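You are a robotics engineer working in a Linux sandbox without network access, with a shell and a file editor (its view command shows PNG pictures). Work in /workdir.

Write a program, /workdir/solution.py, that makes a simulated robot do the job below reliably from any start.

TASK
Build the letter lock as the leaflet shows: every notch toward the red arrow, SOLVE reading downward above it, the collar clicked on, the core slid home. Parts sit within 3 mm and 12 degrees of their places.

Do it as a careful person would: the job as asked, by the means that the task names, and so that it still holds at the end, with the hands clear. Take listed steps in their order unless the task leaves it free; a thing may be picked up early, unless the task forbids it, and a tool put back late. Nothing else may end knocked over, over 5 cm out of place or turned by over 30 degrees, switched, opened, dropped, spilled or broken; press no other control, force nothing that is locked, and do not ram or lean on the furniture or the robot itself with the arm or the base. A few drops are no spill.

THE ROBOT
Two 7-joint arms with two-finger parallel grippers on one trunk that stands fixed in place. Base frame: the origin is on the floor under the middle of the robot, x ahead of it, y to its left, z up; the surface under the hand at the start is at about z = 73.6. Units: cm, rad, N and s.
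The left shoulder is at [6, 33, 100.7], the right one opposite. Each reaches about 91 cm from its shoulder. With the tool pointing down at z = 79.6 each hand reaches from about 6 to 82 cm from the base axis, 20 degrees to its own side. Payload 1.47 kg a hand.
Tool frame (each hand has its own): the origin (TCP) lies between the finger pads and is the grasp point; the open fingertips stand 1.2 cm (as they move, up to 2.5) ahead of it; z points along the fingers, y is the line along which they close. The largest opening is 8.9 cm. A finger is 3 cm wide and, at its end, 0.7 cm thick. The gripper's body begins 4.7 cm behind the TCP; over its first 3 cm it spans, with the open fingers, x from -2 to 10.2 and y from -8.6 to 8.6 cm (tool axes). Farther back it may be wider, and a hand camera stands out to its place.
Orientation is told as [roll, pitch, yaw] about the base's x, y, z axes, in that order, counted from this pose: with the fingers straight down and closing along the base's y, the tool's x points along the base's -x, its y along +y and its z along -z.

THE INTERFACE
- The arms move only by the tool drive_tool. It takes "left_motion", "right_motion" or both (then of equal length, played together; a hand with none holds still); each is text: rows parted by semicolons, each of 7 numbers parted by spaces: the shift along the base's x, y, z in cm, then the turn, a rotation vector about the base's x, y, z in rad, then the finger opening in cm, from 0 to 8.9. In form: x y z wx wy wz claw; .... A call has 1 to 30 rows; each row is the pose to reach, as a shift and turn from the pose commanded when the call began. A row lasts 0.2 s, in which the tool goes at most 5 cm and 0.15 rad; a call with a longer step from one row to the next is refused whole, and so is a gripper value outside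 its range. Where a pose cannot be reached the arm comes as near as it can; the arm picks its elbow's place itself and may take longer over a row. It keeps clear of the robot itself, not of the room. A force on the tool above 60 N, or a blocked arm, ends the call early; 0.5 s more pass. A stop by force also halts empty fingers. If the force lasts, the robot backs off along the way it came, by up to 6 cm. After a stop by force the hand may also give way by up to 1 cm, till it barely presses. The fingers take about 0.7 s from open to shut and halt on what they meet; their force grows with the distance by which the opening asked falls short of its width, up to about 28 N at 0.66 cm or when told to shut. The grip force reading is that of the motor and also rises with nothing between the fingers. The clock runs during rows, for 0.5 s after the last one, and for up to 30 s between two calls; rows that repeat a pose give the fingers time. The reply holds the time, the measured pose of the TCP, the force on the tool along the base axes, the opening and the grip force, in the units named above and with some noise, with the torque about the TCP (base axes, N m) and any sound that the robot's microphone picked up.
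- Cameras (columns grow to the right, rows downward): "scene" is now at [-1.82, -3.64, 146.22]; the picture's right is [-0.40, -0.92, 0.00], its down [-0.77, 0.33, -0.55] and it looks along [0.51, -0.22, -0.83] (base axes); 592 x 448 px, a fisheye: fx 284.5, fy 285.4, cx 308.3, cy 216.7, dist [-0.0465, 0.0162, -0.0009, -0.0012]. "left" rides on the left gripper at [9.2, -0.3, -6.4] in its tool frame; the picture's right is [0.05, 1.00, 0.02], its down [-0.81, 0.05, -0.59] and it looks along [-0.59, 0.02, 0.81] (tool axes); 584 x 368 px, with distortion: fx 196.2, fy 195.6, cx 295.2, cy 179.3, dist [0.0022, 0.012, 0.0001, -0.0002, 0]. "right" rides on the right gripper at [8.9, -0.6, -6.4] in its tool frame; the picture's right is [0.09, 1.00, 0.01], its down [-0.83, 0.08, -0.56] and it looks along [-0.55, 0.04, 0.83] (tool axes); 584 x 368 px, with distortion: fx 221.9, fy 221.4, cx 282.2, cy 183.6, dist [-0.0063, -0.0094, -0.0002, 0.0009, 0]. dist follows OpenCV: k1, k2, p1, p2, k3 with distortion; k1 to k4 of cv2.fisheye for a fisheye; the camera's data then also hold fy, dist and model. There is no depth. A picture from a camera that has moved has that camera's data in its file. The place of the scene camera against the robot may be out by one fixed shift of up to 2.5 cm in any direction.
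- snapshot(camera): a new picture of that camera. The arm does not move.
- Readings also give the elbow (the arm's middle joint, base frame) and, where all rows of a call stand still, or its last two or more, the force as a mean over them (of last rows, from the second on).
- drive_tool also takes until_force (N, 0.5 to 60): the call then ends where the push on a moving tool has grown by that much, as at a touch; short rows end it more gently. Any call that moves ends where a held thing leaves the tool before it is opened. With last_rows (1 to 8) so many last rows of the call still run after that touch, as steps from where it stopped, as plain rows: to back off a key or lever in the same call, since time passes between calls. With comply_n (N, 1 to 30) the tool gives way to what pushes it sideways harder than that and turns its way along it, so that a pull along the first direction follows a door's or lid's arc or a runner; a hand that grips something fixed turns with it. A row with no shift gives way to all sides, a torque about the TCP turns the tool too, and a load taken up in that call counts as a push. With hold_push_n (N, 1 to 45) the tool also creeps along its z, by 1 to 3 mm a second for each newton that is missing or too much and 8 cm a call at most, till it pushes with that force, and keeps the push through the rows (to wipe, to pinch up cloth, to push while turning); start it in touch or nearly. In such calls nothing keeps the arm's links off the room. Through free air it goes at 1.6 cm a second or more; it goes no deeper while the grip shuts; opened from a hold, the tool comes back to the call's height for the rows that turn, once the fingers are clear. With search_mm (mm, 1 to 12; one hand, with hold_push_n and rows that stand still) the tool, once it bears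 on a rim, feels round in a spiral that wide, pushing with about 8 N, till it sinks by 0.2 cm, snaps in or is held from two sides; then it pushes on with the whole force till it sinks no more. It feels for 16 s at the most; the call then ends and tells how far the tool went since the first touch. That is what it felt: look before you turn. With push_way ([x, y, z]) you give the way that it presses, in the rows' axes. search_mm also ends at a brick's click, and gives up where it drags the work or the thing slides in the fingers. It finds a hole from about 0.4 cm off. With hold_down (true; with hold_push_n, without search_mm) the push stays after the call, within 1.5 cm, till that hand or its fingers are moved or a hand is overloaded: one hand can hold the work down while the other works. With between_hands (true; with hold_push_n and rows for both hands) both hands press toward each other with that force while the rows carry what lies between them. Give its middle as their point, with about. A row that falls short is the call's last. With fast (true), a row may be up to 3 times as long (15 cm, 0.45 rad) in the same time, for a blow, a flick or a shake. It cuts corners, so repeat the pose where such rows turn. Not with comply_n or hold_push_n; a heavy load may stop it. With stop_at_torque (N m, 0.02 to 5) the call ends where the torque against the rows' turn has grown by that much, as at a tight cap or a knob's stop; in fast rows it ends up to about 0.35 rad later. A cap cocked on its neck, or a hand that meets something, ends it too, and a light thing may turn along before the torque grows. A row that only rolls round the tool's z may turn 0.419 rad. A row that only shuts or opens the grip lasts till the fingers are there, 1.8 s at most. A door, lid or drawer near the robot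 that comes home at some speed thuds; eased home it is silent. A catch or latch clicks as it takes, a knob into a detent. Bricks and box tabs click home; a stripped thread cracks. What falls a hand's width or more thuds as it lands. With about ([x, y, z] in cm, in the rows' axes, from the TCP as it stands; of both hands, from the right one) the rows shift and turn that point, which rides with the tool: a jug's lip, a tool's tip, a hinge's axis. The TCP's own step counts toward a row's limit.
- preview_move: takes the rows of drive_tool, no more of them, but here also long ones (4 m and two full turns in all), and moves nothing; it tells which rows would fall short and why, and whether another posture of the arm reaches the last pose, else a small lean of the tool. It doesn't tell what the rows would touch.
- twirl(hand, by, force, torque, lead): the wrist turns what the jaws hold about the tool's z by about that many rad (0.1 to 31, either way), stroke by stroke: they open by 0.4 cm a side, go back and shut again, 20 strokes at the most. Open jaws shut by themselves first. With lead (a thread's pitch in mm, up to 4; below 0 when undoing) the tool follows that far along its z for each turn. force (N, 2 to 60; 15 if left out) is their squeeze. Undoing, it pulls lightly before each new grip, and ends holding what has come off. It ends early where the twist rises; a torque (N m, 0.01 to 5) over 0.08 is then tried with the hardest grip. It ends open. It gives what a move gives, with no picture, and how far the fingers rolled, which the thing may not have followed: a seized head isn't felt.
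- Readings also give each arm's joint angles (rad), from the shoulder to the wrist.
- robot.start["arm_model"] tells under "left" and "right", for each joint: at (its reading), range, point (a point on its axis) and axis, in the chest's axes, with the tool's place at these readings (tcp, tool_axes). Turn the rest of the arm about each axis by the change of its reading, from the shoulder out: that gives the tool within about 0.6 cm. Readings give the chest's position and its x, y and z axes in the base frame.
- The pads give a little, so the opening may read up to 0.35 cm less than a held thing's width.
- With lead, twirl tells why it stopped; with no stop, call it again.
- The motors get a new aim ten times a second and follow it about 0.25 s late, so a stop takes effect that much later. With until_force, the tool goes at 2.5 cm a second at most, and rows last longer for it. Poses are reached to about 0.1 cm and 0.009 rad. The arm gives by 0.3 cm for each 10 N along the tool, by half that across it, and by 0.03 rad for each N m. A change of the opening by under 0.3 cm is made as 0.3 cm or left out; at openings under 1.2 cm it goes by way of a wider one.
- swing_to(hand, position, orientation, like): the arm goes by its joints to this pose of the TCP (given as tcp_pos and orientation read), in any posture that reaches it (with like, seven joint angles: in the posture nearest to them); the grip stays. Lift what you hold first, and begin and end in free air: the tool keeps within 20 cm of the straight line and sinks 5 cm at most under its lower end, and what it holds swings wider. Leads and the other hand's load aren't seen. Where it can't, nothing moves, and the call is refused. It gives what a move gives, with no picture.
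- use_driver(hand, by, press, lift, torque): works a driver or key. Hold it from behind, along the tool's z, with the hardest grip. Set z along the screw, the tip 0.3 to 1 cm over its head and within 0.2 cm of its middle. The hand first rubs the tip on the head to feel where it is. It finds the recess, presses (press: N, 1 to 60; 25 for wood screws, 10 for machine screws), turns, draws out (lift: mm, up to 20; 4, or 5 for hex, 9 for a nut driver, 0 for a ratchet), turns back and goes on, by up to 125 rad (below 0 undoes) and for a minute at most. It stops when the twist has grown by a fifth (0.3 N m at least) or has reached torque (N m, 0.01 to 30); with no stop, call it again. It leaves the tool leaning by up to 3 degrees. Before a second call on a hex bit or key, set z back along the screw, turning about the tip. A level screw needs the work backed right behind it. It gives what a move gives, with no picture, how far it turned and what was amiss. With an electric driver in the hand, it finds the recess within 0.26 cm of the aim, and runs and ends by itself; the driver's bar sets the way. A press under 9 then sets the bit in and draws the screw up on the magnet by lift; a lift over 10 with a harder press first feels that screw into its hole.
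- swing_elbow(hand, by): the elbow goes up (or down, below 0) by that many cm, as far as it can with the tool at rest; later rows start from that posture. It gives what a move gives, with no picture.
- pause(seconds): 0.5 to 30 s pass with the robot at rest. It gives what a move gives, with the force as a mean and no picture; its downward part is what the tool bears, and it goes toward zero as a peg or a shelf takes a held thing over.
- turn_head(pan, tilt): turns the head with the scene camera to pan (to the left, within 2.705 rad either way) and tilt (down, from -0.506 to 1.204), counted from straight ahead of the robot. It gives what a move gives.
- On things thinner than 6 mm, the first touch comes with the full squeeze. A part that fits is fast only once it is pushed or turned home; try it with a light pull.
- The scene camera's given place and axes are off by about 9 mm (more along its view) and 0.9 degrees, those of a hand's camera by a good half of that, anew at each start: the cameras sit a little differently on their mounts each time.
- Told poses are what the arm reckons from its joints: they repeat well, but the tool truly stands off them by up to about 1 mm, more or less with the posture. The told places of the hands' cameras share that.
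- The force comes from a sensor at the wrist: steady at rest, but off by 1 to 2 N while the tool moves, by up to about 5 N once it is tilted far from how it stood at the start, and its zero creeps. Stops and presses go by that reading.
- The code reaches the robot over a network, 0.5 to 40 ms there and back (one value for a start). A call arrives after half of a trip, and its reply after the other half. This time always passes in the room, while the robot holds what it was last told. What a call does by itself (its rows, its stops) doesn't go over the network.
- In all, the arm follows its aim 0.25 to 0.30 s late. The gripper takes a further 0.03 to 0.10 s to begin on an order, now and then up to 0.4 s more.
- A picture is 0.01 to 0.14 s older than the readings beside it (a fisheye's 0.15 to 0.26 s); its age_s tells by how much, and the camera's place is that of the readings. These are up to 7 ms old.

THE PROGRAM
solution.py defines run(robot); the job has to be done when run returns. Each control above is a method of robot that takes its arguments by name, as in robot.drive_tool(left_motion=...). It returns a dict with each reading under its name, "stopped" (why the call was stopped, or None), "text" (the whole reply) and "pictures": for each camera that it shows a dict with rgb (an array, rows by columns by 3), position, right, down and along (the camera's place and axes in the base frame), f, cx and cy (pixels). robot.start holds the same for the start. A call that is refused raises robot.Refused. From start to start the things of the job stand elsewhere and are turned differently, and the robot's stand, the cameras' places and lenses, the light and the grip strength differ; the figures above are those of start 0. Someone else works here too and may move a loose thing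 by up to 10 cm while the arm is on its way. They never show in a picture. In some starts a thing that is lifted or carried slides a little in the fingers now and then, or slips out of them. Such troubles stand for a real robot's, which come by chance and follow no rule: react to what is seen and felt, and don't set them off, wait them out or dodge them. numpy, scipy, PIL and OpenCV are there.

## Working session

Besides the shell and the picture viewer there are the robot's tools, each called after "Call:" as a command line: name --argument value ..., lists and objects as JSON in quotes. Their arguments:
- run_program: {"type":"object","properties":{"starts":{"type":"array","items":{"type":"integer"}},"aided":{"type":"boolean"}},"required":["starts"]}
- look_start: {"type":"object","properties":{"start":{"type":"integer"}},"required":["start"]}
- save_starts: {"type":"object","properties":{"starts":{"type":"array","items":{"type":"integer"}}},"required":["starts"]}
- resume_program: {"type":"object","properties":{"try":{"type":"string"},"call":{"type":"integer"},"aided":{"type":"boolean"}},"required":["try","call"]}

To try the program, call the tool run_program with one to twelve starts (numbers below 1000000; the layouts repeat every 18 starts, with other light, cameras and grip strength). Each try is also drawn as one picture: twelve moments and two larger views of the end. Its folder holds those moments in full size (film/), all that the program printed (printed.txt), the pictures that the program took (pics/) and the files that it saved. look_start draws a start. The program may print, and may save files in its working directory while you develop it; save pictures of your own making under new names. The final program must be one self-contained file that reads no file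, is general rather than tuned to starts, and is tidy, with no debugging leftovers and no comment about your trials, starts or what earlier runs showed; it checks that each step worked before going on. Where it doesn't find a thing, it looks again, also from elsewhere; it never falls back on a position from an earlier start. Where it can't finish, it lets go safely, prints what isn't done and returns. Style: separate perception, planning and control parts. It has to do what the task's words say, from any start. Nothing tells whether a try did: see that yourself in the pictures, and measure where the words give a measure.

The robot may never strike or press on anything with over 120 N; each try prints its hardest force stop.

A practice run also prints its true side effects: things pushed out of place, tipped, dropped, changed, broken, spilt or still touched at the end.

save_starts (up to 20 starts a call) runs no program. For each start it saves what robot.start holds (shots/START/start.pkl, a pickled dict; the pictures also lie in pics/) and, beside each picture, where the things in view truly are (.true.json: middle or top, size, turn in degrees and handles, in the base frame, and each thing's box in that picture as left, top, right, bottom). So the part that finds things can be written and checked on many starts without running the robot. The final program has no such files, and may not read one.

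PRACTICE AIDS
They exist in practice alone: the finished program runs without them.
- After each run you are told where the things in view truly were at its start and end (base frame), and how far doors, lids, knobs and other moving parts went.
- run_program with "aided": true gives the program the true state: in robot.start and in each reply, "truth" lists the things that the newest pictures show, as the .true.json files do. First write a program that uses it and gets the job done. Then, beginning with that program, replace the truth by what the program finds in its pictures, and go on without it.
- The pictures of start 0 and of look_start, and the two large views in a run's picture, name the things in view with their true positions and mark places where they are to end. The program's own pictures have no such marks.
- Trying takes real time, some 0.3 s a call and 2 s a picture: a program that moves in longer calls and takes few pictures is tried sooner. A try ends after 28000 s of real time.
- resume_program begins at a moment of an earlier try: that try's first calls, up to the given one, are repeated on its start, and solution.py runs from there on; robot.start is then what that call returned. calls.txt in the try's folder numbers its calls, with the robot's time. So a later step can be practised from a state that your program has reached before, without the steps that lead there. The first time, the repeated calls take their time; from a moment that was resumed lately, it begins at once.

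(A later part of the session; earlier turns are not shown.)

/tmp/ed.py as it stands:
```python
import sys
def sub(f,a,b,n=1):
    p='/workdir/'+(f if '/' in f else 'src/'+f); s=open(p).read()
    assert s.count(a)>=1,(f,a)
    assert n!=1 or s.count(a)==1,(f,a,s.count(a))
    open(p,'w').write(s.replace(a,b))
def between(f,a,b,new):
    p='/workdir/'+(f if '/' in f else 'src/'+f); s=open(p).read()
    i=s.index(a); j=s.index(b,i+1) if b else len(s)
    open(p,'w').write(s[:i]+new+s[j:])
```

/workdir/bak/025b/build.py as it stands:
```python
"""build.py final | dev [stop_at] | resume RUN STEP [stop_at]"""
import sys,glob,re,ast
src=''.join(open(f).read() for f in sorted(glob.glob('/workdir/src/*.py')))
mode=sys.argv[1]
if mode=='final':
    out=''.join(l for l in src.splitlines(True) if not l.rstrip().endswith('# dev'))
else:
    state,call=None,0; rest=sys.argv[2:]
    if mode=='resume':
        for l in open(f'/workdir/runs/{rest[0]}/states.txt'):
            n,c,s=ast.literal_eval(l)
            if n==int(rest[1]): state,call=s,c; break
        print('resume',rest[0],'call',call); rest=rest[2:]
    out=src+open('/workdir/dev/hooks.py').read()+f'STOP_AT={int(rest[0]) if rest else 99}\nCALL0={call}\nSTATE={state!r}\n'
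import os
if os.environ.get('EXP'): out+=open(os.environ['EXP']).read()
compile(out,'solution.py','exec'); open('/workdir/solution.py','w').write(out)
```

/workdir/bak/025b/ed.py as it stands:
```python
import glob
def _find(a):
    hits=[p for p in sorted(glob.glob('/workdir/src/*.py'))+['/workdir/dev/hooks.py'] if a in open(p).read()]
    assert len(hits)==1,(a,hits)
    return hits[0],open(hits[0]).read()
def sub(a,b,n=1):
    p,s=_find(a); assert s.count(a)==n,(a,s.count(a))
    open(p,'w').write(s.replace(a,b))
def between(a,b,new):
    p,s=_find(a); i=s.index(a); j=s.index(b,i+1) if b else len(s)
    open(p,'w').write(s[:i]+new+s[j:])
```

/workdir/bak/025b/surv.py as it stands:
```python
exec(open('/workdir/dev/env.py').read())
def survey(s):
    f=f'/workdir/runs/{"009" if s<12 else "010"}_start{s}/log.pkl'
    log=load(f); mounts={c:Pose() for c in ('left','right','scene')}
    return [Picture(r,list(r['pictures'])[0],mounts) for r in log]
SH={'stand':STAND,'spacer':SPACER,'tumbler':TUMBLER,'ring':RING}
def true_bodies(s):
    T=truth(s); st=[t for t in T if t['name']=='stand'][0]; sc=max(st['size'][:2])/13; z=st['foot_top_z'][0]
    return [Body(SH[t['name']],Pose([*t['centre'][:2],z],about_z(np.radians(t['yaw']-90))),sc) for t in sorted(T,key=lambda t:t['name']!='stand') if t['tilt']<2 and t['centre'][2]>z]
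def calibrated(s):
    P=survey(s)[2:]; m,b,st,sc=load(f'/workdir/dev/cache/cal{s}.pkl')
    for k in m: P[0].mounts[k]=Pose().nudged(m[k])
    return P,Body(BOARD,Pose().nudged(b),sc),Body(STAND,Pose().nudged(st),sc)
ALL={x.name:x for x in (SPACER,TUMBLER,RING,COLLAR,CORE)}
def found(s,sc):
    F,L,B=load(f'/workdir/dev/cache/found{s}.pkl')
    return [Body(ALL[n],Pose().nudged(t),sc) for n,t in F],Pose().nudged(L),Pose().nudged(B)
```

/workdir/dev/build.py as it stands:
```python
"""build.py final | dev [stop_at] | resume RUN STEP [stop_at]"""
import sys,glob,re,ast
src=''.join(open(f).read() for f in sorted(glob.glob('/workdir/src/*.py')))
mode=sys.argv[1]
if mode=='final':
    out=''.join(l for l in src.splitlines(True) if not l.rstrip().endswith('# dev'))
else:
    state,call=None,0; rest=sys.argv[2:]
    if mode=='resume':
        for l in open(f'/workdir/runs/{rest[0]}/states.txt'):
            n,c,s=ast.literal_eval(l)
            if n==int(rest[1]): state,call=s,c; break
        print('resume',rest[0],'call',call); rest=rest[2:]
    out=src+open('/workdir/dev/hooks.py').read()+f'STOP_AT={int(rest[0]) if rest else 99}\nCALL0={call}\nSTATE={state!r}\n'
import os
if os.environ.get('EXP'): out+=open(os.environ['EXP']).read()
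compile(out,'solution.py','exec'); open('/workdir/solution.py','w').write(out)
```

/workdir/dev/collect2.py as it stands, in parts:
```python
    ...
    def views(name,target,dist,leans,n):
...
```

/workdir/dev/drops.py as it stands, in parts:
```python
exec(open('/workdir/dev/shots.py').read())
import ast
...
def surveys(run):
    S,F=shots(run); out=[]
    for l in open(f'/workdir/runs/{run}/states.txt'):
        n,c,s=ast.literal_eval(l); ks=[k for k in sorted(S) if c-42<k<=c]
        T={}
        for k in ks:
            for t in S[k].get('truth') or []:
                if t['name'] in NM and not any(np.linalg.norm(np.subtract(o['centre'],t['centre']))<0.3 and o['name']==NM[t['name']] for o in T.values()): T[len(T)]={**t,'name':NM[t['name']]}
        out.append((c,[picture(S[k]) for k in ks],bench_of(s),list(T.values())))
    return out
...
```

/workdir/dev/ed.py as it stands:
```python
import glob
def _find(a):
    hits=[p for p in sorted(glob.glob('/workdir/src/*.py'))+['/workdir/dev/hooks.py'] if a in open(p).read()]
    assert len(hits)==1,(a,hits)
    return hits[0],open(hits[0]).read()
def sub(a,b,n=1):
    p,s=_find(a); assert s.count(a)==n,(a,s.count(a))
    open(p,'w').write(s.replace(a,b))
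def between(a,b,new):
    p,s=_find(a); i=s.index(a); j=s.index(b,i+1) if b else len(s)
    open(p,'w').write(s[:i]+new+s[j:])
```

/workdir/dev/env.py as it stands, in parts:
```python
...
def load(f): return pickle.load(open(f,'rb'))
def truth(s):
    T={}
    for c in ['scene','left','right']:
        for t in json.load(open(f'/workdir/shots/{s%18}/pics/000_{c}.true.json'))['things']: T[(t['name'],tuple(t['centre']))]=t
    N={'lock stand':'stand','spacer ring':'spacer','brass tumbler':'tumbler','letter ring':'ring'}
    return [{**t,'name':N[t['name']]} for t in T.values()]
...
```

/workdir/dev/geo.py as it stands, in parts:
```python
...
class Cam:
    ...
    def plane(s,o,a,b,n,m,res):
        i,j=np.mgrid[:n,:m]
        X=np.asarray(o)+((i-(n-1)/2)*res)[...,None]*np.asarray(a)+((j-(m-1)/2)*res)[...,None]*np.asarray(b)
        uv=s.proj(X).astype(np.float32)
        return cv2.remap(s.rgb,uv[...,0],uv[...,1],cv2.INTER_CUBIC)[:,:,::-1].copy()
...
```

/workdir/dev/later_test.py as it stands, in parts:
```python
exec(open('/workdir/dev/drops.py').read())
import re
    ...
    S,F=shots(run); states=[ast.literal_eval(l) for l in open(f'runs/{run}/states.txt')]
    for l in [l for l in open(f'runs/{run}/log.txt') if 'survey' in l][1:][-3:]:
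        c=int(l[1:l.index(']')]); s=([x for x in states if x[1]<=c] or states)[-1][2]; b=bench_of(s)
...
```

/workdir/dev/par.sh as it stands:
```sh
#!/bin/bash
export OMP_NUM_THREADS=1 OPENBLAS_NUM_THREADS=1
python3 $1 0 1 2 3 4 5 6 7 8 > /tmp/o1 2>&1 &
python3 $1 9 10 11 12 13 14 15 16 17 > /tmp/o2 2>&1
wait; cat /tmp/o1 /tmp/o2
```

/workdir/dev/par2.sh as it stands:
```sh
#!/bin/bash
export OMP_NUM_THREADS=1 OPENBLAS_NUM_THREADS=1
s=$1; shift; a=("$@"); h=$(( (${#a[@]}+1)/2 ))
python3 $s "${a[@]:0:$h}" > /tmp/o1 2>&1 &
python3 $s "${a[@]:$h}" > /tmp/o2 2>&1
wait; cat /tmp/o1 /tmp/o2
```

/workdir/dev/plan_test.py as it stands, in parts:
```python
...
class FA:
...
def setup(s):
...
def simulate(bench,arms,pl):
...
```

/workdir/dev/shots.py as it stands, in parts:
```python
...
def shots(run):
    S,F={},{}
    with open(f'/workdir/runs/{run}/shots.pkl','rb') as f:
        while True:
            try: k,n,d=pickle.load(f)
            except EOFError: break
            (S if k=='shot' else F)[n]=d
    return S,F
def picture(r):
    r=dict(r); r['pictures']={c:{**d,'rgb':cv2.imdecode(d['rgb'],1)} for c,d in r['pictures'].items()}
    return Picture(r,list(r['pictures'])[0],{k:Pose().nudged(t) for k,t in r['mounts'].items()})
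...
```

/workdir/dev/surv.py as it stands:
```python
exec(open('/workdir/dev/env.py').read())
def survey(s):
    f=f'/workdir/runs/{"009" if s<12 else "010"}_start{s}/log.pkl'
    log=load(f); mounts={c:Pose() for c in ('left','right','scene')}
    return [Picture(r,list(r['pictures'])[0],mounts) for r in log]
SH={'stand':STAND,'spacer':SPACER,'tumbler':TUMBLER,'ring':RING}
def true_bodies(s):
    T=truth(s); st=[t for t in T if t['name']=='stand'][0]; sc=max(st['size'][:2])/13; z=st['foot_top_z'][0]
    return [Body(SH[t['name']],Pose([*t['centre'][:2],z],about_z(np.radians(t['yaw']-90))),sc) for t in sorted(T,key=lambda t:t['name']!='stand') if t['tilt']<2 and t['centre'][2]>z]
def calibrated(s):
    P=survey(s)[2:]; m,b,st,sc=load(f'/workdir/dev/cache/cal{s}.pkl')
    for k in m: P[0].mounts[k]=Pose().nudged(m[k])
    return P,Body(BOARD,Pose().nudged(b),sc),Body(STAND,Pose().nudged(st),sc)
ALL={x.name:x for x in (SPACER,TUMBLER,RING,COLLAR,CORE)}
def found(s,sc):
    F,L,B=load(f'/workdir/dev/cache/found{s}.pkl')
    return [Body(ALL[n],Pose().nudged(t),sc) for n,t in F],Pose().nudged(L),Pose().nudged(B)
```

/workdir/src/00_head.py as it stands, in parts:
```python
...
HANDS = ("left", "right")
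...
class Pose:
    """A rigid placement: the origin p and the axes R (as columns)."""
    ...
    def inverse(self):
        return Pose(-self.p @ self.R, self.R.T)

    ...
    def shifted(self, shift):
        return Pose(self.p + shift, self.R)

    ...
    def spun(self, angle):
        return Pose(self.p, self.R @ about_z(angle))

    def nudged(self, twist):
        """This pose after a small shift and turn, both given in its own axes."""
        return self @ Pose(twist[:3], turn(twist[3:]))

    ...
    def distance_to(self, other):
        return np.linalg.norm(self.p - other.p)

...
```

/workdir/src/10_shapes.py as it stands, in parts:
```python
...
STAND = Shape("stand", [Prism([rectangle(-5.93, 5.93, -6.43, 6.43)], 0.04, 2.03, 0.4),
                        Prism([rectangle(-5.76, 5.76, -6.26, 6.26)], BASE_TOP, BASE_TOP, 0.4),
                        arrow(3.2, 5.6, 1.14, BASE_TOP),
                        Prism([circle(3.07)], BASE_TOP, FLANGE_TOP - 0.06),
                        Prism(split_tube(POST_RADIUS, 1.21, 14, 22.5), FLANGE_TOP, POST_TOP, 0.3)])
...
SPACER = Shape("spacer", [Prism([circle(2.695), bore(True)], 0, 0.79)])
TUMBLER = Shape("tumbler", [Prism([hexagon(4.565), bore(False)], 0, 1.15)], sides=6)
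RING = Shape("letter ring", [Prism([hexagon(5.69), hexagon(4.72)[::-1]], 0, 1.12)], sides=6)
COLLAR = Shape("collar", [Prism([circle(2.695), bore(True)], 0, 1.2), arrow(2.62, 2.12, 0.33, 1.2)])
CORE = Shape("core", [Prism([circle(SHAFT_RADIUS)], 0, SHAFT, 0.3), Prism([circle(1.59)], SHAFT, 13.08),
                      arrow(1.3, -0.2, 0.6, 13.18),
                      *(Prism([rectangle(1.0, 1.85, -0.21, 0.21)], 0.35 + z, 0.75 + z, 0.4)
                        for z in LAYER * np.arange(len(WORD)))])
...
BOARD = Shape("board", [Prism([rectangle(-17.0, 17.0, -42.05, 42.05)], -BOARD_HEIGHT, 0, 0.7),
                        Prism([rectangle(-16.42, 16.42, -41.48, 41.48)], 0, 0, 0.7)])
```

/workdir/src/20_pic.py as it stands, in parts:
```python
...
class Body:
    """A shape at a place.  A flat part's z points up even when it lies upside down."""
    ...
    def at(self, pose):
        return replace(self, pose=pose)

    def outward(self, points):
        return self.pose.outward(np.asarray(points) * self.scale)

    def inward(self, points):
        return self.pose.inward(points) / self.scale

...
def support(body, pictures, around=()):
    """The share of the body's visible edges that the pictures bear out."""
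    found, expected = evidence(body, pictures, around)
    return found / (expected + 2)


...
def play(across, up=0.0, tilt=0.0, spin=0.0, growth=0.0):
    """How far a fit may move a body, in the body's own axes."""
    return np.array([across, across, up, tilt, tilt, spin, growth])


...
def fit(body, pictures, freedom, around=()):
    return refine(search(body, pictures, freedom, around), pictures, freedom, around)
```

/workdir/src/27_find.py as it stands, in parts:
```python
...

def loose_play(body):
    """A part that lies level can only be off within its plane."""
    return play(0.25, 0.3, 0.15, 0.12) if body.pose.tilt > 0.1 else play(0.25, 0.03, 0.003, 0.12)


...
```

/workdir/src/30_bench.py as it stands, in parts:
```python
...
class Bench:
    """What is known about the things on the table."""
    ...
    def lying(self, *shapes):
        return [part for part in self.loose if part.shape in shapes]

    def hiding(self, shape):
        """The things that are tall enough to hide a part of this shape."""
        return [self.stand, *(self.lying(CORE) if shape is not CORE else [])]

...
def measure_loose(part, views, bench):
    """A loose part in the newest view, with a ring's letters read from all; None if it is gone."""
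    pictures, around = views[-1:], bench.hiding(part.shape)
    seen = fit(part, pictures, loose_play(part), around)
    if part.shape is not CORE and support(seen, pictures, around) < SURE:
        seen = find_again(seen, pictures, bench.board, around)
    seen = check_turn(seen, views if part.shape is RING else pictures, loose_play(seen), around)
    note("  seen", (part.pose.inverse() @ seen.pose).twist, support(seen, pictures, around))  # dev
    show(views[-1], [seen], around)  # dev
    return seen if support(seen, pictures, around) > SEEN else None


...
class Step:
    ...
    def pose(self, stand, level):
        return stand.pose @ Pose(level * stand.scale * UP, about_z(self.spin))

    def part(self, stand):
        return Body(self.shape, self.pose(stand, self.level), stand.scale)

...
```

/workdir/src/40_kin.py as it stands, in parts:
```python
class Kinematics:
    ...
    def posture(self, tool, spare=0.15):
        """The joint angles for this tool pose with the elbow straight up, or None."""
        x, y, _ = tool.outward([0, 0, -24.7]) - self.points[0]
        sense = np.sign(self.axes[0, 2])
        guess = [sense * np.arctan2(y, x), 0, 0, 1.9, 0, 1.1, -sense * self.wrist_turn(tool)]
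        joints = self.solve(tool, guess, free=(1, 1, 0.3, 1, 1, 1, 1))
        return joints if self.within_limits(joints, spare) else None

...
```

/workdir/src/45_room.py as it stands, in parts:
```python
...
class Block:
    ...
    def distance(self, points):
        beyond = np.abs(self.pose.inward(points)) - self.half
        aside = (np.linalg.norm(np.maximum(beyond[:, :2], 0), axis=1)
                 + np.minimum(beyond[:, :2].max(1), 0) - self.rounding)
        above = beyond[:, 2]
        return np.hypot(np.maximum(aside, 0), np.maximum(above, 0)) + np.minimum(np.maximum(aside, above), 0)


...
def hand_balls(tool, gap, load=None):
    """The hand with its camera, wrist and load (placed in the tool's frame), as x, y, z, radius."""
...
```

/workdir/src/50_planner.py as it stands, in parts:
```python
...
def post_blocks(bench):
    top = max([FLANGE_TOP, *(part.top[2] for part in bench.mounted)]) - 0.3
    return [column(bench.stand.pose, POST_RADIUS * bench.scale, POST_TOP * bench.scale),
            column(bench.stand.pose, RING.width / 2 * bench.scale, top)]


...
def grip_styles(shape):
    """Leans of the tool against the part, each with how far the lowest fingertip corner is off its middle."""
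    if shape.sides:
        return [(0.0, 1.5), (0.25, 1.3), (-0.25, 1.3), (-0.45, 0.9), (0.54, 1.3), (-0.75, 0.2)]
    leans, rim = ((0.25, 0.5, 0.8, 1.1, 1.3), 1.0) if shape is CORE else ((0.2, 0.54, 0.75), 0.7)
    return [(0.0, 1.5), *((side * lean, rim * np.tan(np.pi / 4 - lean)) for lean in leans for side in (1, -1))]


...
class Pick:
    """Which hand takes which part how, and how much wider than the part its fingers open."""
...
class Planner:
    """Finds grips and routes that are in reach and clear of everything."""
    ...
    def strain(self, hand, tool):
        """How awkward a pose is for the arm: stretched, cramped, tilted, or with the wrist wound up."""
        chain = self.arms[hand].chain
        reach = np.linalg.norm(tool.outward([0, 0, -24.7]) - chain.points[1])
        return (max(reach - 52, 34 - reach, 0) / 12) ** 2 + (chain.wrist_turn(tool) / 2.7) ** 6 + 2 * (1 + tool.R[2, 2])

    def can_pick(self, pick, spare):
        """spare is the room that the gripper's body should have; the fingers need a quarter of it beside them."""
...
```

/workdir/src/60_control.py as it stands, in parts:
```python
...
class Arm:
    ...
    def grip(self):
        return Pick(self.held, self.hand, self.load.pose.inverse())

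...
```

```bash
cd /workdir && sed -n 168,200p runs/025_start140/log.txt | cut -c1-200; cat > /tmp/t.py <<'EOF'
import sys; sys.argv=['x']
exec(open('/workdir/dev/plan_test.py').read())
import ast
SHP={s.name:s for s in (STAND,BOARD,SPACER,TUMBLER,RING,COLLAR,CORE)}
def unpack(t): return Body(SHP[t[0]],Pose().nudged(np.array(t[1])),t[2])
def bench_of(s): return Bench(unpack(s["board"]), unpack(s["stand"]), Pose().nudged(np.array(s["leaflet"])), Pose().nudged(np.array(s["box"])), [unpack(x) for x in s["loose"]], [unpack(x) for x in s["mounted"]])
states=[ast.literal_eval(l) for l in open('/workdir/runs/025_start140/states.txt')]
for c in (405,502):
    b=bench_of([s for n,cc,s in states if cc==c][0]); start=load('/workdir/shots/14/start.pkl'); arms={h:FA(start,h,b.board) for h in HANDS}; pl=Planner(arms,b)
    sp=b.lying(SPACER)[0]
    print('board',b.board.pose.p,b.board.pose.yaw,'part in board',b.board.inward(sp.pose.p),'normal',sp.pose.R[:,2],'leaflet',b.board.inward(b.leaflet.p),b.leaflet.yaw-b.board.pose.yaw, 'in leaflet',b.leaflet.inward(sp.pose.p))
    blocks=pl.blocks('left',sp)+post_blocks(b)
    for lean,off in grip_styles(SPACER):
        row=''
        for yaw in np.arange(24)*np.pi/12:
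            pk=Pick(sp,'left',grip(sp,yaw-sp.pose.yaw,lean,off),0.6)
            balls=hand_balls(pk.tool,pk.opening)
            ds=[(bl.distance(balls[:,:3])-balls[:,3]).min() for bl in blocks]
            if min(ds)<0: row+=' b%d'%np.argmin(ds)
            elif arms['left'].chain.posture(pk.tool) is None: row+='  r'
            elif not pl.can_pick(pk,0): row+='  w'
            else: row+=' OK'
        print('%5.2f'%lean,row)
EOF
python3 /tmp/t.py
```

```text
[405] spacer 5 left spacer [76.345 15.01  75.985] tilt 0.458 grip [-2.618 -0.75 ] 1.300
[412]   seen [-0.15  -0.013  0.051 -0.122 -0.023 -3.133] 0.564
[412] spacer 5 left spacer [76.233 15.026 76.098] tilt 0.537 grip [-0.   -0.75] 1.300
[418]   seen [ 0.033 -0.019 -0.01   0.024 -0.103  0.015] 0.533
[418] spacer 5 left tumbler [72.891  8.67  76.312] tilt 0.000 grip [-0.524 -0.25 ] 1.300
[424]   seen [ 0.001 -0.054  0.004  0.    -0.    -0.013] 0.562
[427]   gap 0.057 force [0.1 0.  0.6] grip 27.300
[429]  lay down [46.266 12.534 76.312]  [ 2.619 -0.25  -0.004]
[434]   held [ 0.033  0.017  0.054  0.    -0.02   0.002] 0.631
[438] spacer 5 left collar [76.466 25.533 76.312] tilt 0.000 grip [-1.309 -0.   ] 1.300
[444]   red 0.498
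[444]   seen [ 0.032  0.029  0.026 -0.001  0.     0.01 ] 0.602
[447]   gap 0.031 force [-0.7  0.5  2.1] grip 27.400
[449]  lay down [48.593 24.061 76.312]  [ 2.879 -0.001 -0.002]
[454]   red 0.829
[454]   held [-0.004 -0.047 -0.    -0.012 -0.003  0.003] 0.569
[458] TROUBLE spacer 5 no spacer can be reached
[502]   stand [43.225 -3.313] [-0.053  0.063] -0.008 0.471
[502] survey 5 of 5 [43.225 -3.313 76.312] 0.980
[502] spacer 5 left spacer [76.272 15.03  76.129] tilt 0.457 grip [-0.   -0.75] 1.300
[507]   seen [ 0.008 -0.021  0.016 -0.011 -0.133 -0.044] 0.556
[510]   gap 0.001 force [0.6 0.6 2.7] grip 27.300
[516]   held [-0.047  0.06  -0.046 -0.006  0.079  0.006] 0.527
[516]   stand [43.245 -3.325] [ 0.02  -0.012] 0.001 0.569
[519]   held [-0.015  0.001  0.056  0.009  0.008  0.001] 0.539
[519]   stand [43.213 -3.311] [-0.032  0.015] -0.001 0.585
[523]  fed [ 0.034 -0.014  0.116] m 3.195 s 0.000 [0. 0.] 0.000 [0.7 0.  1.7]
[525]   stand [43.208 -3.323] [-0.005 -0.012] -0.003 0.581
[529]   stand [43.236 -3.304] [0.028 0.018] -0.002 0.596
[529]   placed [ 0.01  -0.018  0.009  0.001  0.004  0.033] 0.519 0.519 [ 0.01  -0.018  0.009  0.001  0.004  0.033]
[529] tumbler 5 left tumbler [46.332 12.455 76.326] tilt 0.002 grip [-0.524 -0.   ] 1.300
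[535]   seen [-0.01   0.003  0.021 -0.001  0.     0.005] 0.654
[538]   gap 0.057 force [0.4 0.2 0.5] grip 27.400
board [54.304 -7.083 76.312] -0.1991391180835744 part in board [17.587 26.549 -0.334] normal [ 0.434 -0.087  0.897] leaflet [22.875 -3.818 -1.492] 0.05238838663218329 in leaflet [-3.616 29.988  1.134]
 0.00   r  r b0 b0 b0 b0 b0 b3 b3  r  r  r  r  r b0 b0 b0 b0 b0 b0 b0  r  r  r
 0.20   r  r  r  r b0 b0 b0 b3 b3 b3  r  r  r  r  r  r b0 b0 b0  r  r  r  r  r
-0.20   r  r  r  r b0 b0 b0 b3 b3  r  r  r  r  r  r  r b0 b0 b0 b3 b3  r  r  r
 0.54   w  r  r  r b0 b0 b3 b3 b3 b3 b0 b0 b0 b0 b0 b0 b0 b0 b0  r  r  r  w  r
-0.54   r  r  r  r b0 b0 b0  r  r  r  w  w  w  r  r  r b0 b0 b3 b3 b3 b3 b3  r
 0.75  OK OK  w  r b3 b3 b3 b3 b3 b3 b0 b0 b0 b0 b0 b0 b0 b11 b11  r  w OK OK  r
-0.75   r  r  r  r b0 b0 b0  r  w OK OK OK OK OK  w  r b3 b3 b3 b3 b3 b3 b3  r
board [54.304 -7.083 76.312] -0.1991391180835744 part in board [17.51  26.555 -0.187] normal [ 0.433 -0.086  0.897] leaflet [22.875 -3.818 -1.492] 0.05238838663218329 in leaflet [-3.691 29.997  1.279]
 0.00   r  r  r b0 b0 b0 b0 b3 b3  r  r  r  r  r  r b0 b0 b0 b0 b0 b0  r  r  r
 0.20   r  r  r  r  r  r  r b3 b3 b3  r  r  r  r  r  r  r  r  r  r  r  r  r  r
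-0.20   r  r  r  r  r  r  r b3 b3  r  r  r  r  r  r  r  r  r  r b3 b3  r  r  r
 0.54   w  r  r  r  r  r b3 b3 b3 b3 b0 b0 b0 b0 b0 b0  r  r  r  r  r  r  w  r
-0.54   r  r  r  r  r  r  r  r  r  r  w  w  w  r  r  r  r  r b3 b3 b3 b3 b3  r
 0.75  OK OK  w  r b3 b3 b3 b3 b3 b3 b0 b0 b0 b0 b0 b0 b0  r  r  r  w OK OK  r
-0.75   r  r  r  r  r  r  r  r  w OK OK OK OK OK  w  r b3 b3 b3 b3 b3 b3 b3  r
```

```bash
cd /workdir && cat > /tmp/t.py <<'EOF'
import sys; sys.argv=['x']
exec(open('/workdir/dev/plan_test.py').read())
exec(open('/workdir/dev/drops.py').read().replace("exec(open('/workdir/dev/shots.py').read())","exec(open('/workdir/dev/shots.py').read().split('\\n',1)[1])"))
states=[ast.literal_eval(l) for l in open('/workdir/runs/025_start140/states.txt')]
S,F=shots('025_start140')
print([t for t in truth(14) if t['tilt']>5])
for c in (412,418,507):
    b=bench_of([s for n,cc,s in states if cc==502][0]); start=load('/workdir/shots/14/start.pkl'); arms={h:FA(start,h,b.board) for h in HANDS}; pl=Planner(arms,b)
    sp=b.lying(SPACER)[0]; sp.pose=unpack(F[c][0][0]).pose
    print('part in board',b.board.inward(sp.pose.p),'normal',sp.pose.R[:,2],sp.pose.tilt, 'lowest',sp.outward(sp.shape.points)[:,2].min()-b.board.pose.p[2])
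    blocks=pl.blocks('left',sp)+post_blocks(b)
    for lean,off in grip_styles(SPACER)+[(s*l,0.7*np.tan(np.pi/4-l)) for l in (0.9,1.05) for s in (1,-1)]:
        row=''
        for yaw in np.arange(24)*np.pi/12:
            pk=Pick(sp,'left',grip(sp,yaw-sp.pose.yaw,lean,off),0.6)
            balls=hand_balls(pk.tool,pk.opening)
            ds=[(bl.distance(balls[:,:3])-balls[:,3]).min() for bl in blocks]
            if min(ds)<0: row+=' b%d'%np.argmin(ds)
            elif arms['left'].chain.posture(pk.tool) is None: row+='  r'
            elif not pl.can_pick(pk,0): row+='  w'
            else: row+=' %2d'%pl.strain('left',pk.tool)
        print('%5.2f'%lean,row)
EOF
python3 /tmp/t.py; python3 dev/shots.py 025_start140 412 418 507
```

```text
[{'name': 'tumbler', 'centre': [60.6, 36.3, 76.1], 'size': [5.2, 4.5, 1.2], 'yaw': 65.0, 'tilt': 19, 'foot_top_z': [74.5, 77.8], 'box': [600, 194, 621, 213]}, {'name': 'spacer', 'centre': [76.5, 15.0, 76.4], 'size': [5.3, 5.3, 0.8], 'yaw': -103.0, 'tilt': 27, 'foot_top_z': [74.8, 77.9], 'box': [477, 236, 503, 244]}]
part in board [17.472 26.542 -0.219] normal [ 0.503 -0.089  0.859] 0.5366016768396522 lowest -1.5622167498654136
 0.00   r  r b0 b0 b0 b0 b3 b3 b3 b0  r  r  r  r b0 b0 b0 b0 b0 b0 b0 b0  r  r
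 0.20   r  r b0 b0 b0 b3 b3 b3 b3 b3  r  r  r  r  r b0 b0 b0 b0 b0 b0 b0  r  r
-0.20   r  r  r b0 b0 b0 b3 b3 b3 b0  r  r  r  r b0 b0 b0 b3 b3 b3 b3  r  r  r
 0.54   r  r  r  r b0 b3 b3 b3 b3 b3 b0 b0 b0 b0 b0 b0 b0 b0 b0 b0  r  r  r  r
-0.54   r  r  r  r b0 b0 b0 b0  r  r  r  r  r  r  r  r b0 b3 b3 b3 b3 b3 b3  r
 0.75   3  w  r  r b3 b3 b3 b3 b3 b3 b0 b0 b0 b0 b0 b0 b0 b0 b0 b0  r  w  3  r
-0.75   r  r  r  r b5 b0 b0 b0  r  w  2  1  2  w  r  r b3 b3 b3 b3 b3 b3 b3  r
 0.90   2  2  w  r b3 b1 b3 b3 b3 b0 b0 b0 b0 b0 b0 b0 b5 b5 b1 b0  w  2  2  r
-0.90  b0 b0 b0 b4 b5 b5 b5 b0  w  1  1  1  1  1  w  r b3 b3 b3 b3 b3 b3 b3 b0
 1.05   2  2  2 b1 b1 b1 b3 b3 b3 b0 b0 b0 b0 b0 b0 b0 b5 b5 b5 b1 b1  2  2  r
-1.05  b0 b0 b0 b4 b5 b5 b5 b5  2  1  0  r  0  1  2  r b3 b3 b3 b3 b3 b3 b0 b0
part in board [17.439 26.563 -0.211] normal [ 0.592 -0.085  0.802] 0.6406684892581235 lowest -1.7824311306294618
 0.00   r b0 b0 b0 b0 b0 b3 b3 b3 b0 b0  r  r b0 b0 b0 b0 b0 b0 b0 b0 b0 b0  r
 0.20   r b0 b0 b0 b0 b3 b3 b3 b3 b3 b0 b0 b0 b0  r b0 b0 b0 b0 b0 b0 b0 b0  r
-0.20   r  r  r b0 b0 b0 b3 b3 b3 b0 b0  r  r b0 b0 b0 b0 b3 b3 b3 b0  r  r  r
 0.54   r  r  r b0 b3 b3 b3 b3 b3 b3 b0 b0 b0 b0 b0 b0 b0 b0 b0 b0 b0  r  r  r
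-0.54   r  r  r b0 b0 b0 b0 b0 b0  r  r  r  r  r  r b0 b3 b3 b3 b3 b3 b3 b3  r
 0.75   w  r  r b3 b3 b3 b3 b3 b3 b0 b0 b0 b0 b0 b0 b0 b0 b5 b0 b0 b0  r  w  r
-0.75  b0 b0  r b4 b5 b5 b0 b0 b0  r  w  w  w  r  r b3 b3 b3 b3 b3 b3 b3 b3 b0
 0.90   3  3  r b0 b3 b3 b3 b3 b3 b0 b0 b0 b0 b0 b0 b0 b0 b5 b5 b0 b0  w  3  r
-0.90  b0 b0 b0 b4 b4 b5 b5 b0 b0  w  1  1  1  2  r b0 b3 b3 b3 b3 b3 b3 b0 b0
 1.05   2  2  w b0 b3 b1 b3 b3 b3 b0 b0 b0 b0 b0 b0 b0 b4 b5 b5 b5 b0  2  2  r
-1.05  b0 b0 b0 b4 b4 b5 b5 b5 b0  1  1  1  1  1  w b0 b3 b3 b3 b3 b3 b3 b0 b0
part in board [17.51  26.576 -0.169] normal [ 0.543 -0.122  0.831] 0.5902710139976804 lowest -1.6328795879744433
 0.00   r b0 b0 b0 b0 b0 b3 b3 b3 b0  r  r  r b0 b0 b0 b0 b0 b0 b0 b0 b0  r  r
 0.20   r b0 b0 b0 b3 b3 b3 b3 b3 b3  r  r  r  r  r b0 b0 b0 b0 b0 b0 b0  r  r
-0.20   r  r  r b0 b0 b0 b3 b3 b3 b0  r  r  r b0 b0 b0 b3 b3 b3 b3 b3 b3  r  r
 0.54   r  r  r b0 b0 b3 b3 b3 b3 b3 b0 b0 b0 b0 b0 b0 b0 b0 b0 b0  r  r  r  r
-0.54   r  r  r b0 b0 b0 b0 b0  r  r  r  r  r  r  r b0 b0 b3 b3 b3 b3 b3 b3  r
 0.75   w  w  r b0 b3 b3 b3 b3 b3 b0 b0 b0 b0 b0 b0 b0 b0 b0 b0 b0  r  w  w  r
-0.75  b0  r  r b0 b5 b0 b0 b0  r  w  w  2  w  w  r b0 b3 b3 b3 b3 b3 b3 b3 b0
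 0.90   3  3  w b0 b3 b1 b3 b3 b3 b0 b0 b0 b0 b0 b0 b0 b5 b5 b1 b0  w  3  3  r
-0.90  b0 b0 b0 b4 b5 b5 b5 b0  w  2  1  1  1  2  w b0 b3 b3 b3 b3 b3 b3 b3 b0
 1.05   2  2  3 b1 b1 b1 b3 b3 b3 b0 b0 b0 b0 b0 b0 b0 b0 b5 b5 b1  3  2  2  r
-1.05  b0 b0 b0 b4 b4 b5 b5 b5  2  1  1  0  1  1  2 b0 b3 b3 b3 b3 b3 b3 b0 b0
```

View /tmp/a.png

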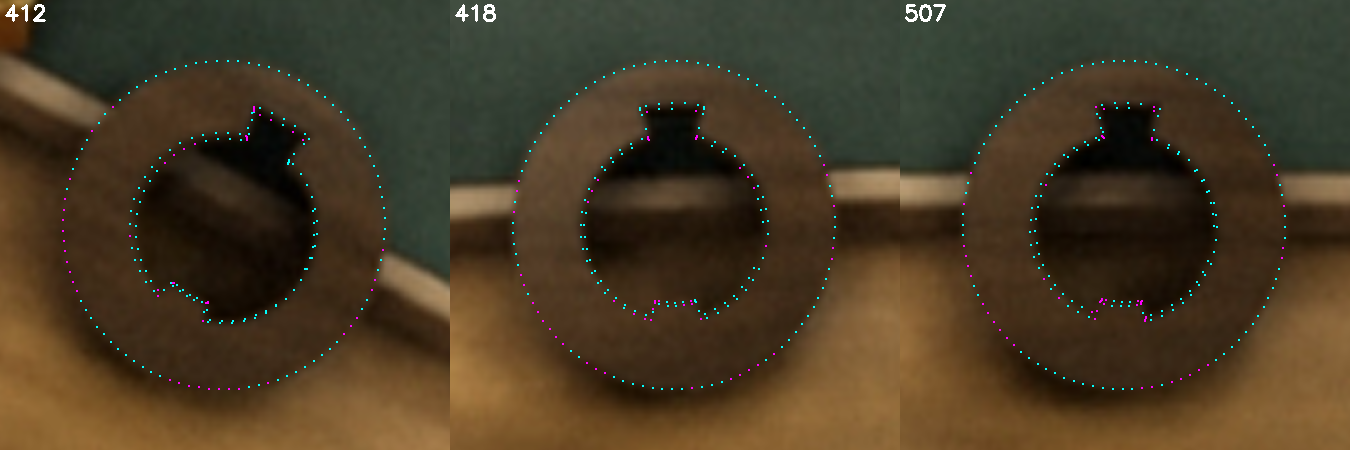

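```bash
cd /workdir && cat > dev/hover_test.py <<'EOF'
exec(open('/workdir/dev/drops.py').read())
import re
E={}
for run in sys.argv[1:]:
    S,F=shots(run); states=[ast.literal_eval(l) for l in open(f'runs/{run}/states.txt')]; b=bench_of(states[0][2]); T=truth(int(run.split('start')[1])); done=[]
    for l in open(f'runs/{run}/log.txt'):
        if '  seen' not in l: continue
        c=int(l[1:l.index(']')]); x=unpack(F[c][0][0])
        p=min(b.loose,key=lambda p:p.pose.distance_to(x.pose))
        if x.pose.tilt<0.1 or p.pose.distance_to(x.pose)>0.6: continue
        t=min(T,key=lambda t:np.linalg.norm((t['centre']-x.pose.p)[:2])); tt=np.radians(t['tilt']) if np.linalg.norm((t['centre']-x.pose.p)[:2])<2.5 else np.nan
        pic=[picture(S[c])]; p=p.at(p.pose.spun((p.pose.inverse()@x.pose).yaw)); o=[]
        for k in (1,0.2,0.1,0.05):
            y=fit(p,pic,loose_play(p)*[1,1,1,k,k,1,1],b.hiding(p.shape)); o.append('%+.3f/%.2f/%.2f'%(y.pose.tilt-tt,support(y,pic,b.hiding(p.shape)),(y.outward(y.shape.points)[:,2].min()-b.board.pose.p[2])/b.scale))
        print(run,c,p.shape.name[:3],'true %.2f survey %+.3f'%(tt,p.pose.tilt-tt),*o)
EOF
bash dev/par2.sh dev/hover_test.py $(ls runs | grep -E '^02[45]')
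```

```text
Traceback (most recent call last):
  File "/workdir/dev/hover_test.py", line 5, in <module>
    S,F=shots(run); states=[ast.literal_eval(l) for l in open(f'runs/{run}/states.txt')]; b=bench_of(states[0][2]); T=truth(int(run.split('start')[1])); done=[]
                                                         ~~~~^^^^^^^^^^^^^^^^^^^^^^^^^^
FileNotFoundError: [Errno 2] No such file or directory: 'runs/024_start108/states.txt'
024_start123 560 cor true nan survey +nan +nan/0.40/-1.48 +nan/0.40/-1.51 +nan/0.39/-1.49 +nan/0.39/-1.52
024_start125 298 spa true 0.51 survey -0.006 -0.008/0.58/-1.42 -0.007/0.58/-1.42 -0.007/0.58/-1.43 -0.009/0.58/-1.43
024_start125 531 tum true 0.47 survey -0.010 -0.035/0.51/-1.26 -0.024/0.50/-1.25 -0.019/0.50/-1.25 -0.011/0.49/-1.25
025_start126 93 spa true 0.42 survey -0.004 -0.010/0.61/-1.31 -0.006/0.60/-1.31 -0.006/0.60/-1.31 -0.006/0.60/-1.31
025_start129 261 tum true 0.33 survey -0.007 +0.002/0.62/-1.36 -0.001/0.62/-1.34 -0.003/0.62/-1.32 -0.005/0.62/-1.32
025_start129 363 tum true 0.42 survey -0.008 -0.003/0.52/-1.21 -0.004/0.52/-1.22 -0.008/0.52/-1.24 -0.007/0.52/-1.22
025_start133 443 spa true 0.38 survey -0.008 -0.025/0.53/-1.28 -0.023/0.53/-1.29 -0.020/0.53/-1.31 -0.011/0.53/-1.36
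025_start140 353 tum true 0.33 survey -0.008 -0.003/0.59/-1.35 -0.004/0.59/-1.36 -0.007/0.59/-1.35 -0.008/0.57/-1.37
025_start140 412 spa true 0.47 survey -0.013 +0.051/0.55/-1.55 -0.003/0.53/-1.42 -0.012/0.53/-1.39 -0.016/0.53/-1.39
025_start140 418 spa true 0.47 survey -0.013 +0.100/0.51/-1.69 -0.000/0.50/-1.40 -0.008/0.50/-1.38 -0.011/0.50/-1.37
025_start140 507 spa true 0.47 survey -0.013 +0.046/0.54/-1.53 -0.002/0.52/-1.42 -0.008/0.52/-1.40 -0.011/0.52/-1.39
```

```bash
cd /workdir && bash dev/par2.sh dev/hover_test.py $(for r in $(ls runs | grep -E '^0(19|24)'); do [ -f runs/$r/states.txt ] && echo $r; done)
```

```text
019_start21 424 tum true 0.42 survey -0.005 +0.008/0.48/-1.15 +0.002/0.48/-1.17 +0.002/0.48/-1.16 -0.004/0.48/-1.17
019_start22 344 tum true 0.40 survey -0.014 -0.015/0.56/-1.25 -0.016/0.56/-1.26 -0.014/0.56/-1.27 -0.013/0.56/-1.27
019_start24 405 tum true 0.49 survey -0.032 +0.032/0.65/-1.41 -0.008/0.65/-1.28 -0.022/0.64/-1.22 -0.026/0.64/-1.22
019_start24 457 col true nan survey +nan +nan/0.72/-1.43 +nan/0.72/-1.42 +nan/0.71/-1.40 +nan/0.70/-1.36
024_start116 169 tum true 0.35 survey -0.018 -0.011/0.59/-1.25 -0.016/0.59/-1.25 -0.017/0.59/-1.22 -0.016/0.59/-1.23
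024_start116 441 tum true 0.49 survey -0.006 +0.014/0.52/-1.32 +0.002/0.52/-1.28 +0.001/0.52/-1.26 -0.005/0.52/-1.24
024_start117 407 spa true 0.45 survey -0.005 -0.035/0.45/-1.29 -0.013/0.45/-1.37 -0.011/0.45/-1.39 -0.009/0.45/-1.41
024_start120 339 tum true 0.42 survey -0.015 +0.004/0.64/-1.44 -0.003/0.64/-1.40 -0.010/0.63/-1.37 -0.013/0.63/-1.35
024_start123 560 cor true nan survey +nan +nan/0.40/-1.48 +nan/0.40/-1.51 +nan/0.39/-1.49 +nan/0.39/-1.52
024_start125 298 spa true 0.51 survey -0.006 -0.008/0.58/-1.42 -0.007/0.58/-1.42 -0.007/0.58/-1.43 -0.009/0.58/-1.43
024_start125 531 tum true 0.47 survey -0.010 -0.035/0.51/-1.26 -0.024/0.50/-1.25 -0.019/0.50/-1.25 -0.011/0.49/-1.25
```

```bash
cd /workdir && cat > /tmp/e.py <<'EOF'
exec(open('/workdir/dev/ed.py').read())
sub('''def loose_play(body):
    """A part that lies level can only be off within its plane."""
    return play(0.25, 0.3, 0.15, 0.12) if''','''def loose_play(body, tilt=0.15):
    """A part that lies level can only be off within its plane."""
    return play(0.25, 0.3, tilt, 0.12) if''')
sub('''    """A loose part in the newest view, with a ring's letters read from all; None if it is gone."""
    pictures, around = views[-1:], bench.hiding(part.shape)
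    seen = fit(part, pictures, loose_play(part), around)
''','''    """A loose part in the newest view, with a ring's letters read from all; None if it is gone.

    One view tells a slope poorly, so that is kept close to what is known.
    """
    pictures, around = views[-1:], bench.hiding(part.shape)
    seen = fit(part, pictures, loose_play(part, tilt=0.03), around)
''')
sub('else pictures, loose_play(seen), around)','else pictures, loose_play(seen, tilt=0.03), around)')
sub('(0.54, 1.3), (-0.75, 0.2)]','(0.54, 1.3), (-0.75, 0.2), (-0.95, -0.1)]')
sub('else ((0.2, 0.54, 0.75), 0.7)','else ((0.2, 0.54, 0.75, 0.95), 0.7)')
EOF
python3 /tmp/e.py; timeout 570 bash dev/par.sh dev/plan_test.py
```

```text
0 r0 r0 r5 r0 r0 r5 r0 r0 r0 r0 l0 r0 l0 l-2 r0 r0 r0 10s
1 l0 l0 r5 l0 l0 r5 l0 l0 l0 l0 l0 r0 l2 l2 r0 r0 l0 11s
2 l0 l0 r5 r0 l0 r5 r0 l0 r0 l0 l0 r0 l5 l0 r0 l-5 r0 12s
3 r0 l0 r5 r0 l0 r5 l0 l0 r0 l0 r2 r0 r2 l2 l0 l0 r0 12s
4 l0 l0 r5 l0 l0 r5 l0 l0 r0 l0 l0 r0 r2 l5 r0 l0 l0 12s
5 r0 r0 r5 r0 r0 r5 r0 r0 r0 r0 r0 r0 r0 l-2 r-2 r0 r0 10s
6 l0 l0 r5 l0 l0 r5 l0 l0 r0 l0 r0 r0 l2 l2 r0 r0 l0 12s
7 r0 r0 r5 r0 r0 r5 r0 r0 r0 r0 r0 r0 l-2 r0 r0 r0 r0 9s
8 r0 r0 r5 r2 l-3 r5 r0 r-4 r-3 l-2 r-5 r-2 l-2 l-5(tumbler->[44.  9.]) r0 r-2 r0 r0 13s
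9 l0 l0 r5 l0 l0 r5 r0 l0 r0 l0 l0 r0 l-5 l0 r0 r0(core->[ 43. -18.]) r0 r0 13s
10 l0 l0 r5 l0 l0 r5 l0 l0 r0 l0 l0 r0 l0 l0 r0 r-2 l0 11s
11 l0 l0 r5 l0 l0 l5 l0 l0 r0 r0 l0 r0 r0 l2 r0 l0 l0 11s
12 r0 r0 r5 r0 r0 r5 r0 r0 r0 l0 l0 r0 l0 r0 r0 r0 r0 11s
13 l0 l0 l5 l0 l0 l5 l0 l0 r0 l0 l0 r-2 r0 l0 l0 l0 l0 11s
14 l0 l0 r5 l0 l0 r5 r0 r0 r0 l0 l0 r0 l-8 l-3 r0 l0 r0 12s
15 r0 r0 r5 l0 l0 r5 r0 l0 r0 l0 l0 r0 r0 l0 r0 r0 l-13(core->[45.  9.]) r0 13s
16 l0 l0 r5 r0 l0 r5 l0 l0 r0 l-2 l0 r0 l5 l-5 r0 l0 r0 13s
17 r0 l-3 r5 r0 l-3 r5 r0 l0 r0 r0 l-3 r0 l0 l0 r-2 r0 r0 12s
```

```bash
cd /workdir && cat > dev/plan_far.py <<'EOF'
exec(open('/workdir/dev/plan_test.py').read())
d=np.array(eval(os.environ['D']),float)
for s in map(int,sys.argv[1:]):
    b,arms,pl=setup(s)
    for x in [b.board,b.stand,*b.loose]: x.pose=x.pose.shifted(d)
    b.leaflet,b.box=b.leaflet.shifted(d),b.box.shifted(d)
    start=load(f'/workdir/shots/{s}/start.pkl'); arms={h:FA(start,h,b.board) for h in HANDS}
    t0=time.time(); print(s,*simulate(b,arms,Planner(arms,b)),'%.0fs'%(time.time()-t0))
EOF
D="[3,1,-1]" timeout 280 bash dev/par.sh dev/plan_far.py; D="[-3,-1,1]" timeout 280 bash dev/par.sh dev/plan_far.py
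```

```text
0 r0 r0 r5 r0 l-2 r5 r0 r-2 r0 r0 l0 r0 l-2 l-2 r0 r0 r0 12s
1 l0 l0 r5 l0 l0 r5 l0 l0 l0 l0 l0 r0 l2 l2 r0 r0 l0 13s
2 l0 l0 r5 r0 l0 r5 r0 l0 r0 l0 l0 r0 l5 l0 r0 l-5 r0 13s
3 r0 l0 r5 r0 l0 r5 l0 r2 r0 l0 l2 r0 r2 l0 r0 r0 r0 12s
4 l0 l0 r5 l0 l0 r5 l0 l0 r0 l0 l0 r0 r0 l5 r0 l0 l0 12s
5 r0 r0 r5 r0 r0 r5 r0 r-2 r0 r0 r0 r0 r0 l-2 r-2 r0 r-2 10s
6 l0 l0 r5 l0 l0 r5 l0 l0 r0 l0 l0 r0 l0 l-5 r0 r0 l0 12s
7 r0 r0 r5 r0 r0 r5 r0 r0 r0 r0 r-2 r0 l-2 r0 r-2 r0 r0 10s
8 r2 r-2 r5 r0 l-3 r5 l-2 r-4 r-3 r-2 r-5 r-3 l-2 l-8(tumbler->[47. 13.]) r0 r-5(letter ring->[50.  1.]) r0 r0 r0 14s
9 l0 l0 r5 l0 l0 r5 r0 l0 r0 l0 l0 r0 l-5 l0 r0 r0(core->[ 43. -16.]) r0 r0 16s
10 l0 l0 r5 l0 l0 r5 l0 l0 r0 l0 l0 r0 l0 l0 r-2 r-2 l0 14s
11 l0 l0 r5 l0 l0 l5 l0 l0 r0 r0 l2 r0 l2 l-3 r0 l0 l0 13s
12 r0 r0 r5 r0 r0 r5 l0 l0 r0 r0 l0 r0 l0 r-3 r0 r0 r0 12s
13 l0 l0 l5 l0 l0 l5 l0 l0 l0 l0 l0 r-3 r0 l0 r-2 l0 l0 11s
14 r0 l0 r5 l0 l0 r5 l0 l0 r0 l0 l0 r0 l-8 l-3 r0 l-2 r0 13s
15 l0 r0 r5 l0 l0 r5 r0 l0 r0 l0 l0 r0 r0 l0 r0 r0 l-13(core->[45. 10.]) r0 14s
16 l0 l0 r5 l0 l0 r5 r0 l0 r0 l0 l0 r0 r-2 l-5 r0 l0 r0 13s
17 r0 l-3 r5 r0 l-3 r5 r0 l-3 r-2 r0 l-3 r0 l-2 l2 r-2 r0 r-3 14s
0 r0 r0 r5 r0 r0 r5 r0 r0 r0 r2 l0 r0 r0 l-2 r0 r0 r0 11s
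1 l0 l0 r5 l0 l0 r5 l0 l0 l0 l0 l0 r0 l2 l2 r0 r0 l0 12s
2 l0 l0 r5 r0 l0 r5 r0 l0 r0 l0 l0 r0 l5 l0 r0 l-5 r0 13s
3 r0 l0 r5 r0 l0 r5 l0 l2 r0 l0 l2 r0 r5 l5 l0 l0 r0 12s
4 l0 l0 r5 l0 l0 r5 l0 l0 r0 r0 l0 r0 r2 l5 r2 l0 r0 12s
5 r0 r0 r5 r0 r0 r5 r0 r0 r0 r0 r0 r0 r-2 l-2 r-2 r0 r0 10s
6 l0 l0 r5 l0 l0 r5 l0 l0 r0 l0 r0 r0 l5 l2 r0 r0 l0 12s
7 r0 r0 r5 r0 r0 r5 r0 r0 r0 r0 r0 r0 l-2 r0 r0 r0 r0 10s
8 r0 r0 r5 r0 r-3 r5 r2 l0 r0 r0 l0 r-2 l0 l-5(tumbler->[44.  8.]) r0 r0 r0 r0 12s
9 l0 l0 r5 l0 l0 r5 r0 l0 r0 l0 l0 r0 l-2 l0 r0 r0(core->[ 43. -19.]) r0 r0 14s
10 r0 r0 r5 l0 l0 r5 l0 l0 r0 l0 l0 r0 l0 l0 r0 r-2 l0 12s
11 l0 l0 r5 l0 l0 l5 l0 l0 r0 r0 l0 r0 l5 l5 r0 l0 l0 12s
12 r0 r0 r5 r0 r0 r5 r0 r0 r0 l0 l0 r0 l0 r0 r2 r0 r0 11s
13 l0 l0 r5 l0 l0 l5 l0 l0 r0 l0 l0 r0 r0 l0 r0 l0 l0 12s
14 l0 l0 r5 l0 r0 r5 l0 l0 r0 r0 l0 r0 l-5 l-3 r0 l0 r0 12s
15 r0 r0 r5 r0 l0 r5 l0 l0 r0 l0 l0 r0 r0 l0 r0 r0 l-13(core->[44.  9.]) r0 12s
16 l0 l0 r5 r0 l0 r5 l0 r0 r0 l-2 l0 r0 r5 l-5 r2 l0 r0 15s
17 r0 r0 r5 r0 l-3 r5 r0 l-3 r0 r0 l0 r0 l0 l0 r0 r0 r0 11s
```

```bash
cd /workdir && python3 - <<'EOF'
import json,glob,numpy as np
R={}
for d in glob.glob('shots/*/'):
    s=int(d.split('/')[1])
    for f in glob.glob(d+'pics/*.true.json'):
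        for t in json.load(open(f))['things']:
            if t['name']=='lock stand': R.setdefault(s%18,{})[s]=t['centre']+[t['yaw']]
for k in sorted(R):
    a=np.array(list(R[k].values())); print(k,len(a),a.min(0),np.ptp(a,axis=0).round(1))
EOF
```

```text
0 8 [ 43.2 -21.5  82.1 170. ] [0. 0. 0. 0.]
1 6 [ 47.5   6.6  82.7 -94. ] [0. 0. 0. 0.]
2 6 [45.5  1.4 83.3 -5. ] [0. 0. 0. 0.]
3 6 [  43.9   -4.4   82.6 -176. ] [0.1 0.6 0.5 1. ]
4 6 [31.7 -2.  82.3 15. ] [0. 0. 0. 0.]
5 6 [ 53.4 -18.5  82.5 -63. ] [0. 0. 0. 0.]
6 6 [40.4  5.1 83.5 72. ] [0. 0. 0. 0.]
7 6 [ 55.9 -16.3  82.8  -2. ] [0. 0. 0. 0.]
8 6 [63.  -9.5 81.9 56. ] [0. 0. 0. 0.]
9 5 [38.8 -1.4 83.6 72. ] [0.  0.1 0.  0. ]
10 5 [ 50.9   0.6  82.8 -91. ] [0. 0. 0. 0.]
11 5 [ 44.5   7.6  81.5 -86. ] [0. 0. 0. 0.]
12 5 [ 41.1 -15.2  81.8 -14. ] [0. 0. 0. 0.]
13 5 [ 52.1  12.5  83.  -83. ] [0. 0. 0. 0.]
14 5 [ 43.3  -3.3  83.5 -84. ] [0. 0. 0. 0.]
15 5 [ 45.4  -9.3  83.  -54. ] [0. 0. 0. 0.]
16 5 [ 42.1   1.3  83.3 106. ] [0. 0. 0. 0.]
17 5 [ 63.5  -5.7  83.  -83. ] [0. 0. 0. 0.]
```

```bash
cd /workdir && python3 dev/build.py dev && mkdir -p bak/026 && cp -r src solution.py bak/026/; df -h /workdir | tail -1
```

```text
/dev/vda        252G  5.6G   76G   7% /
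```

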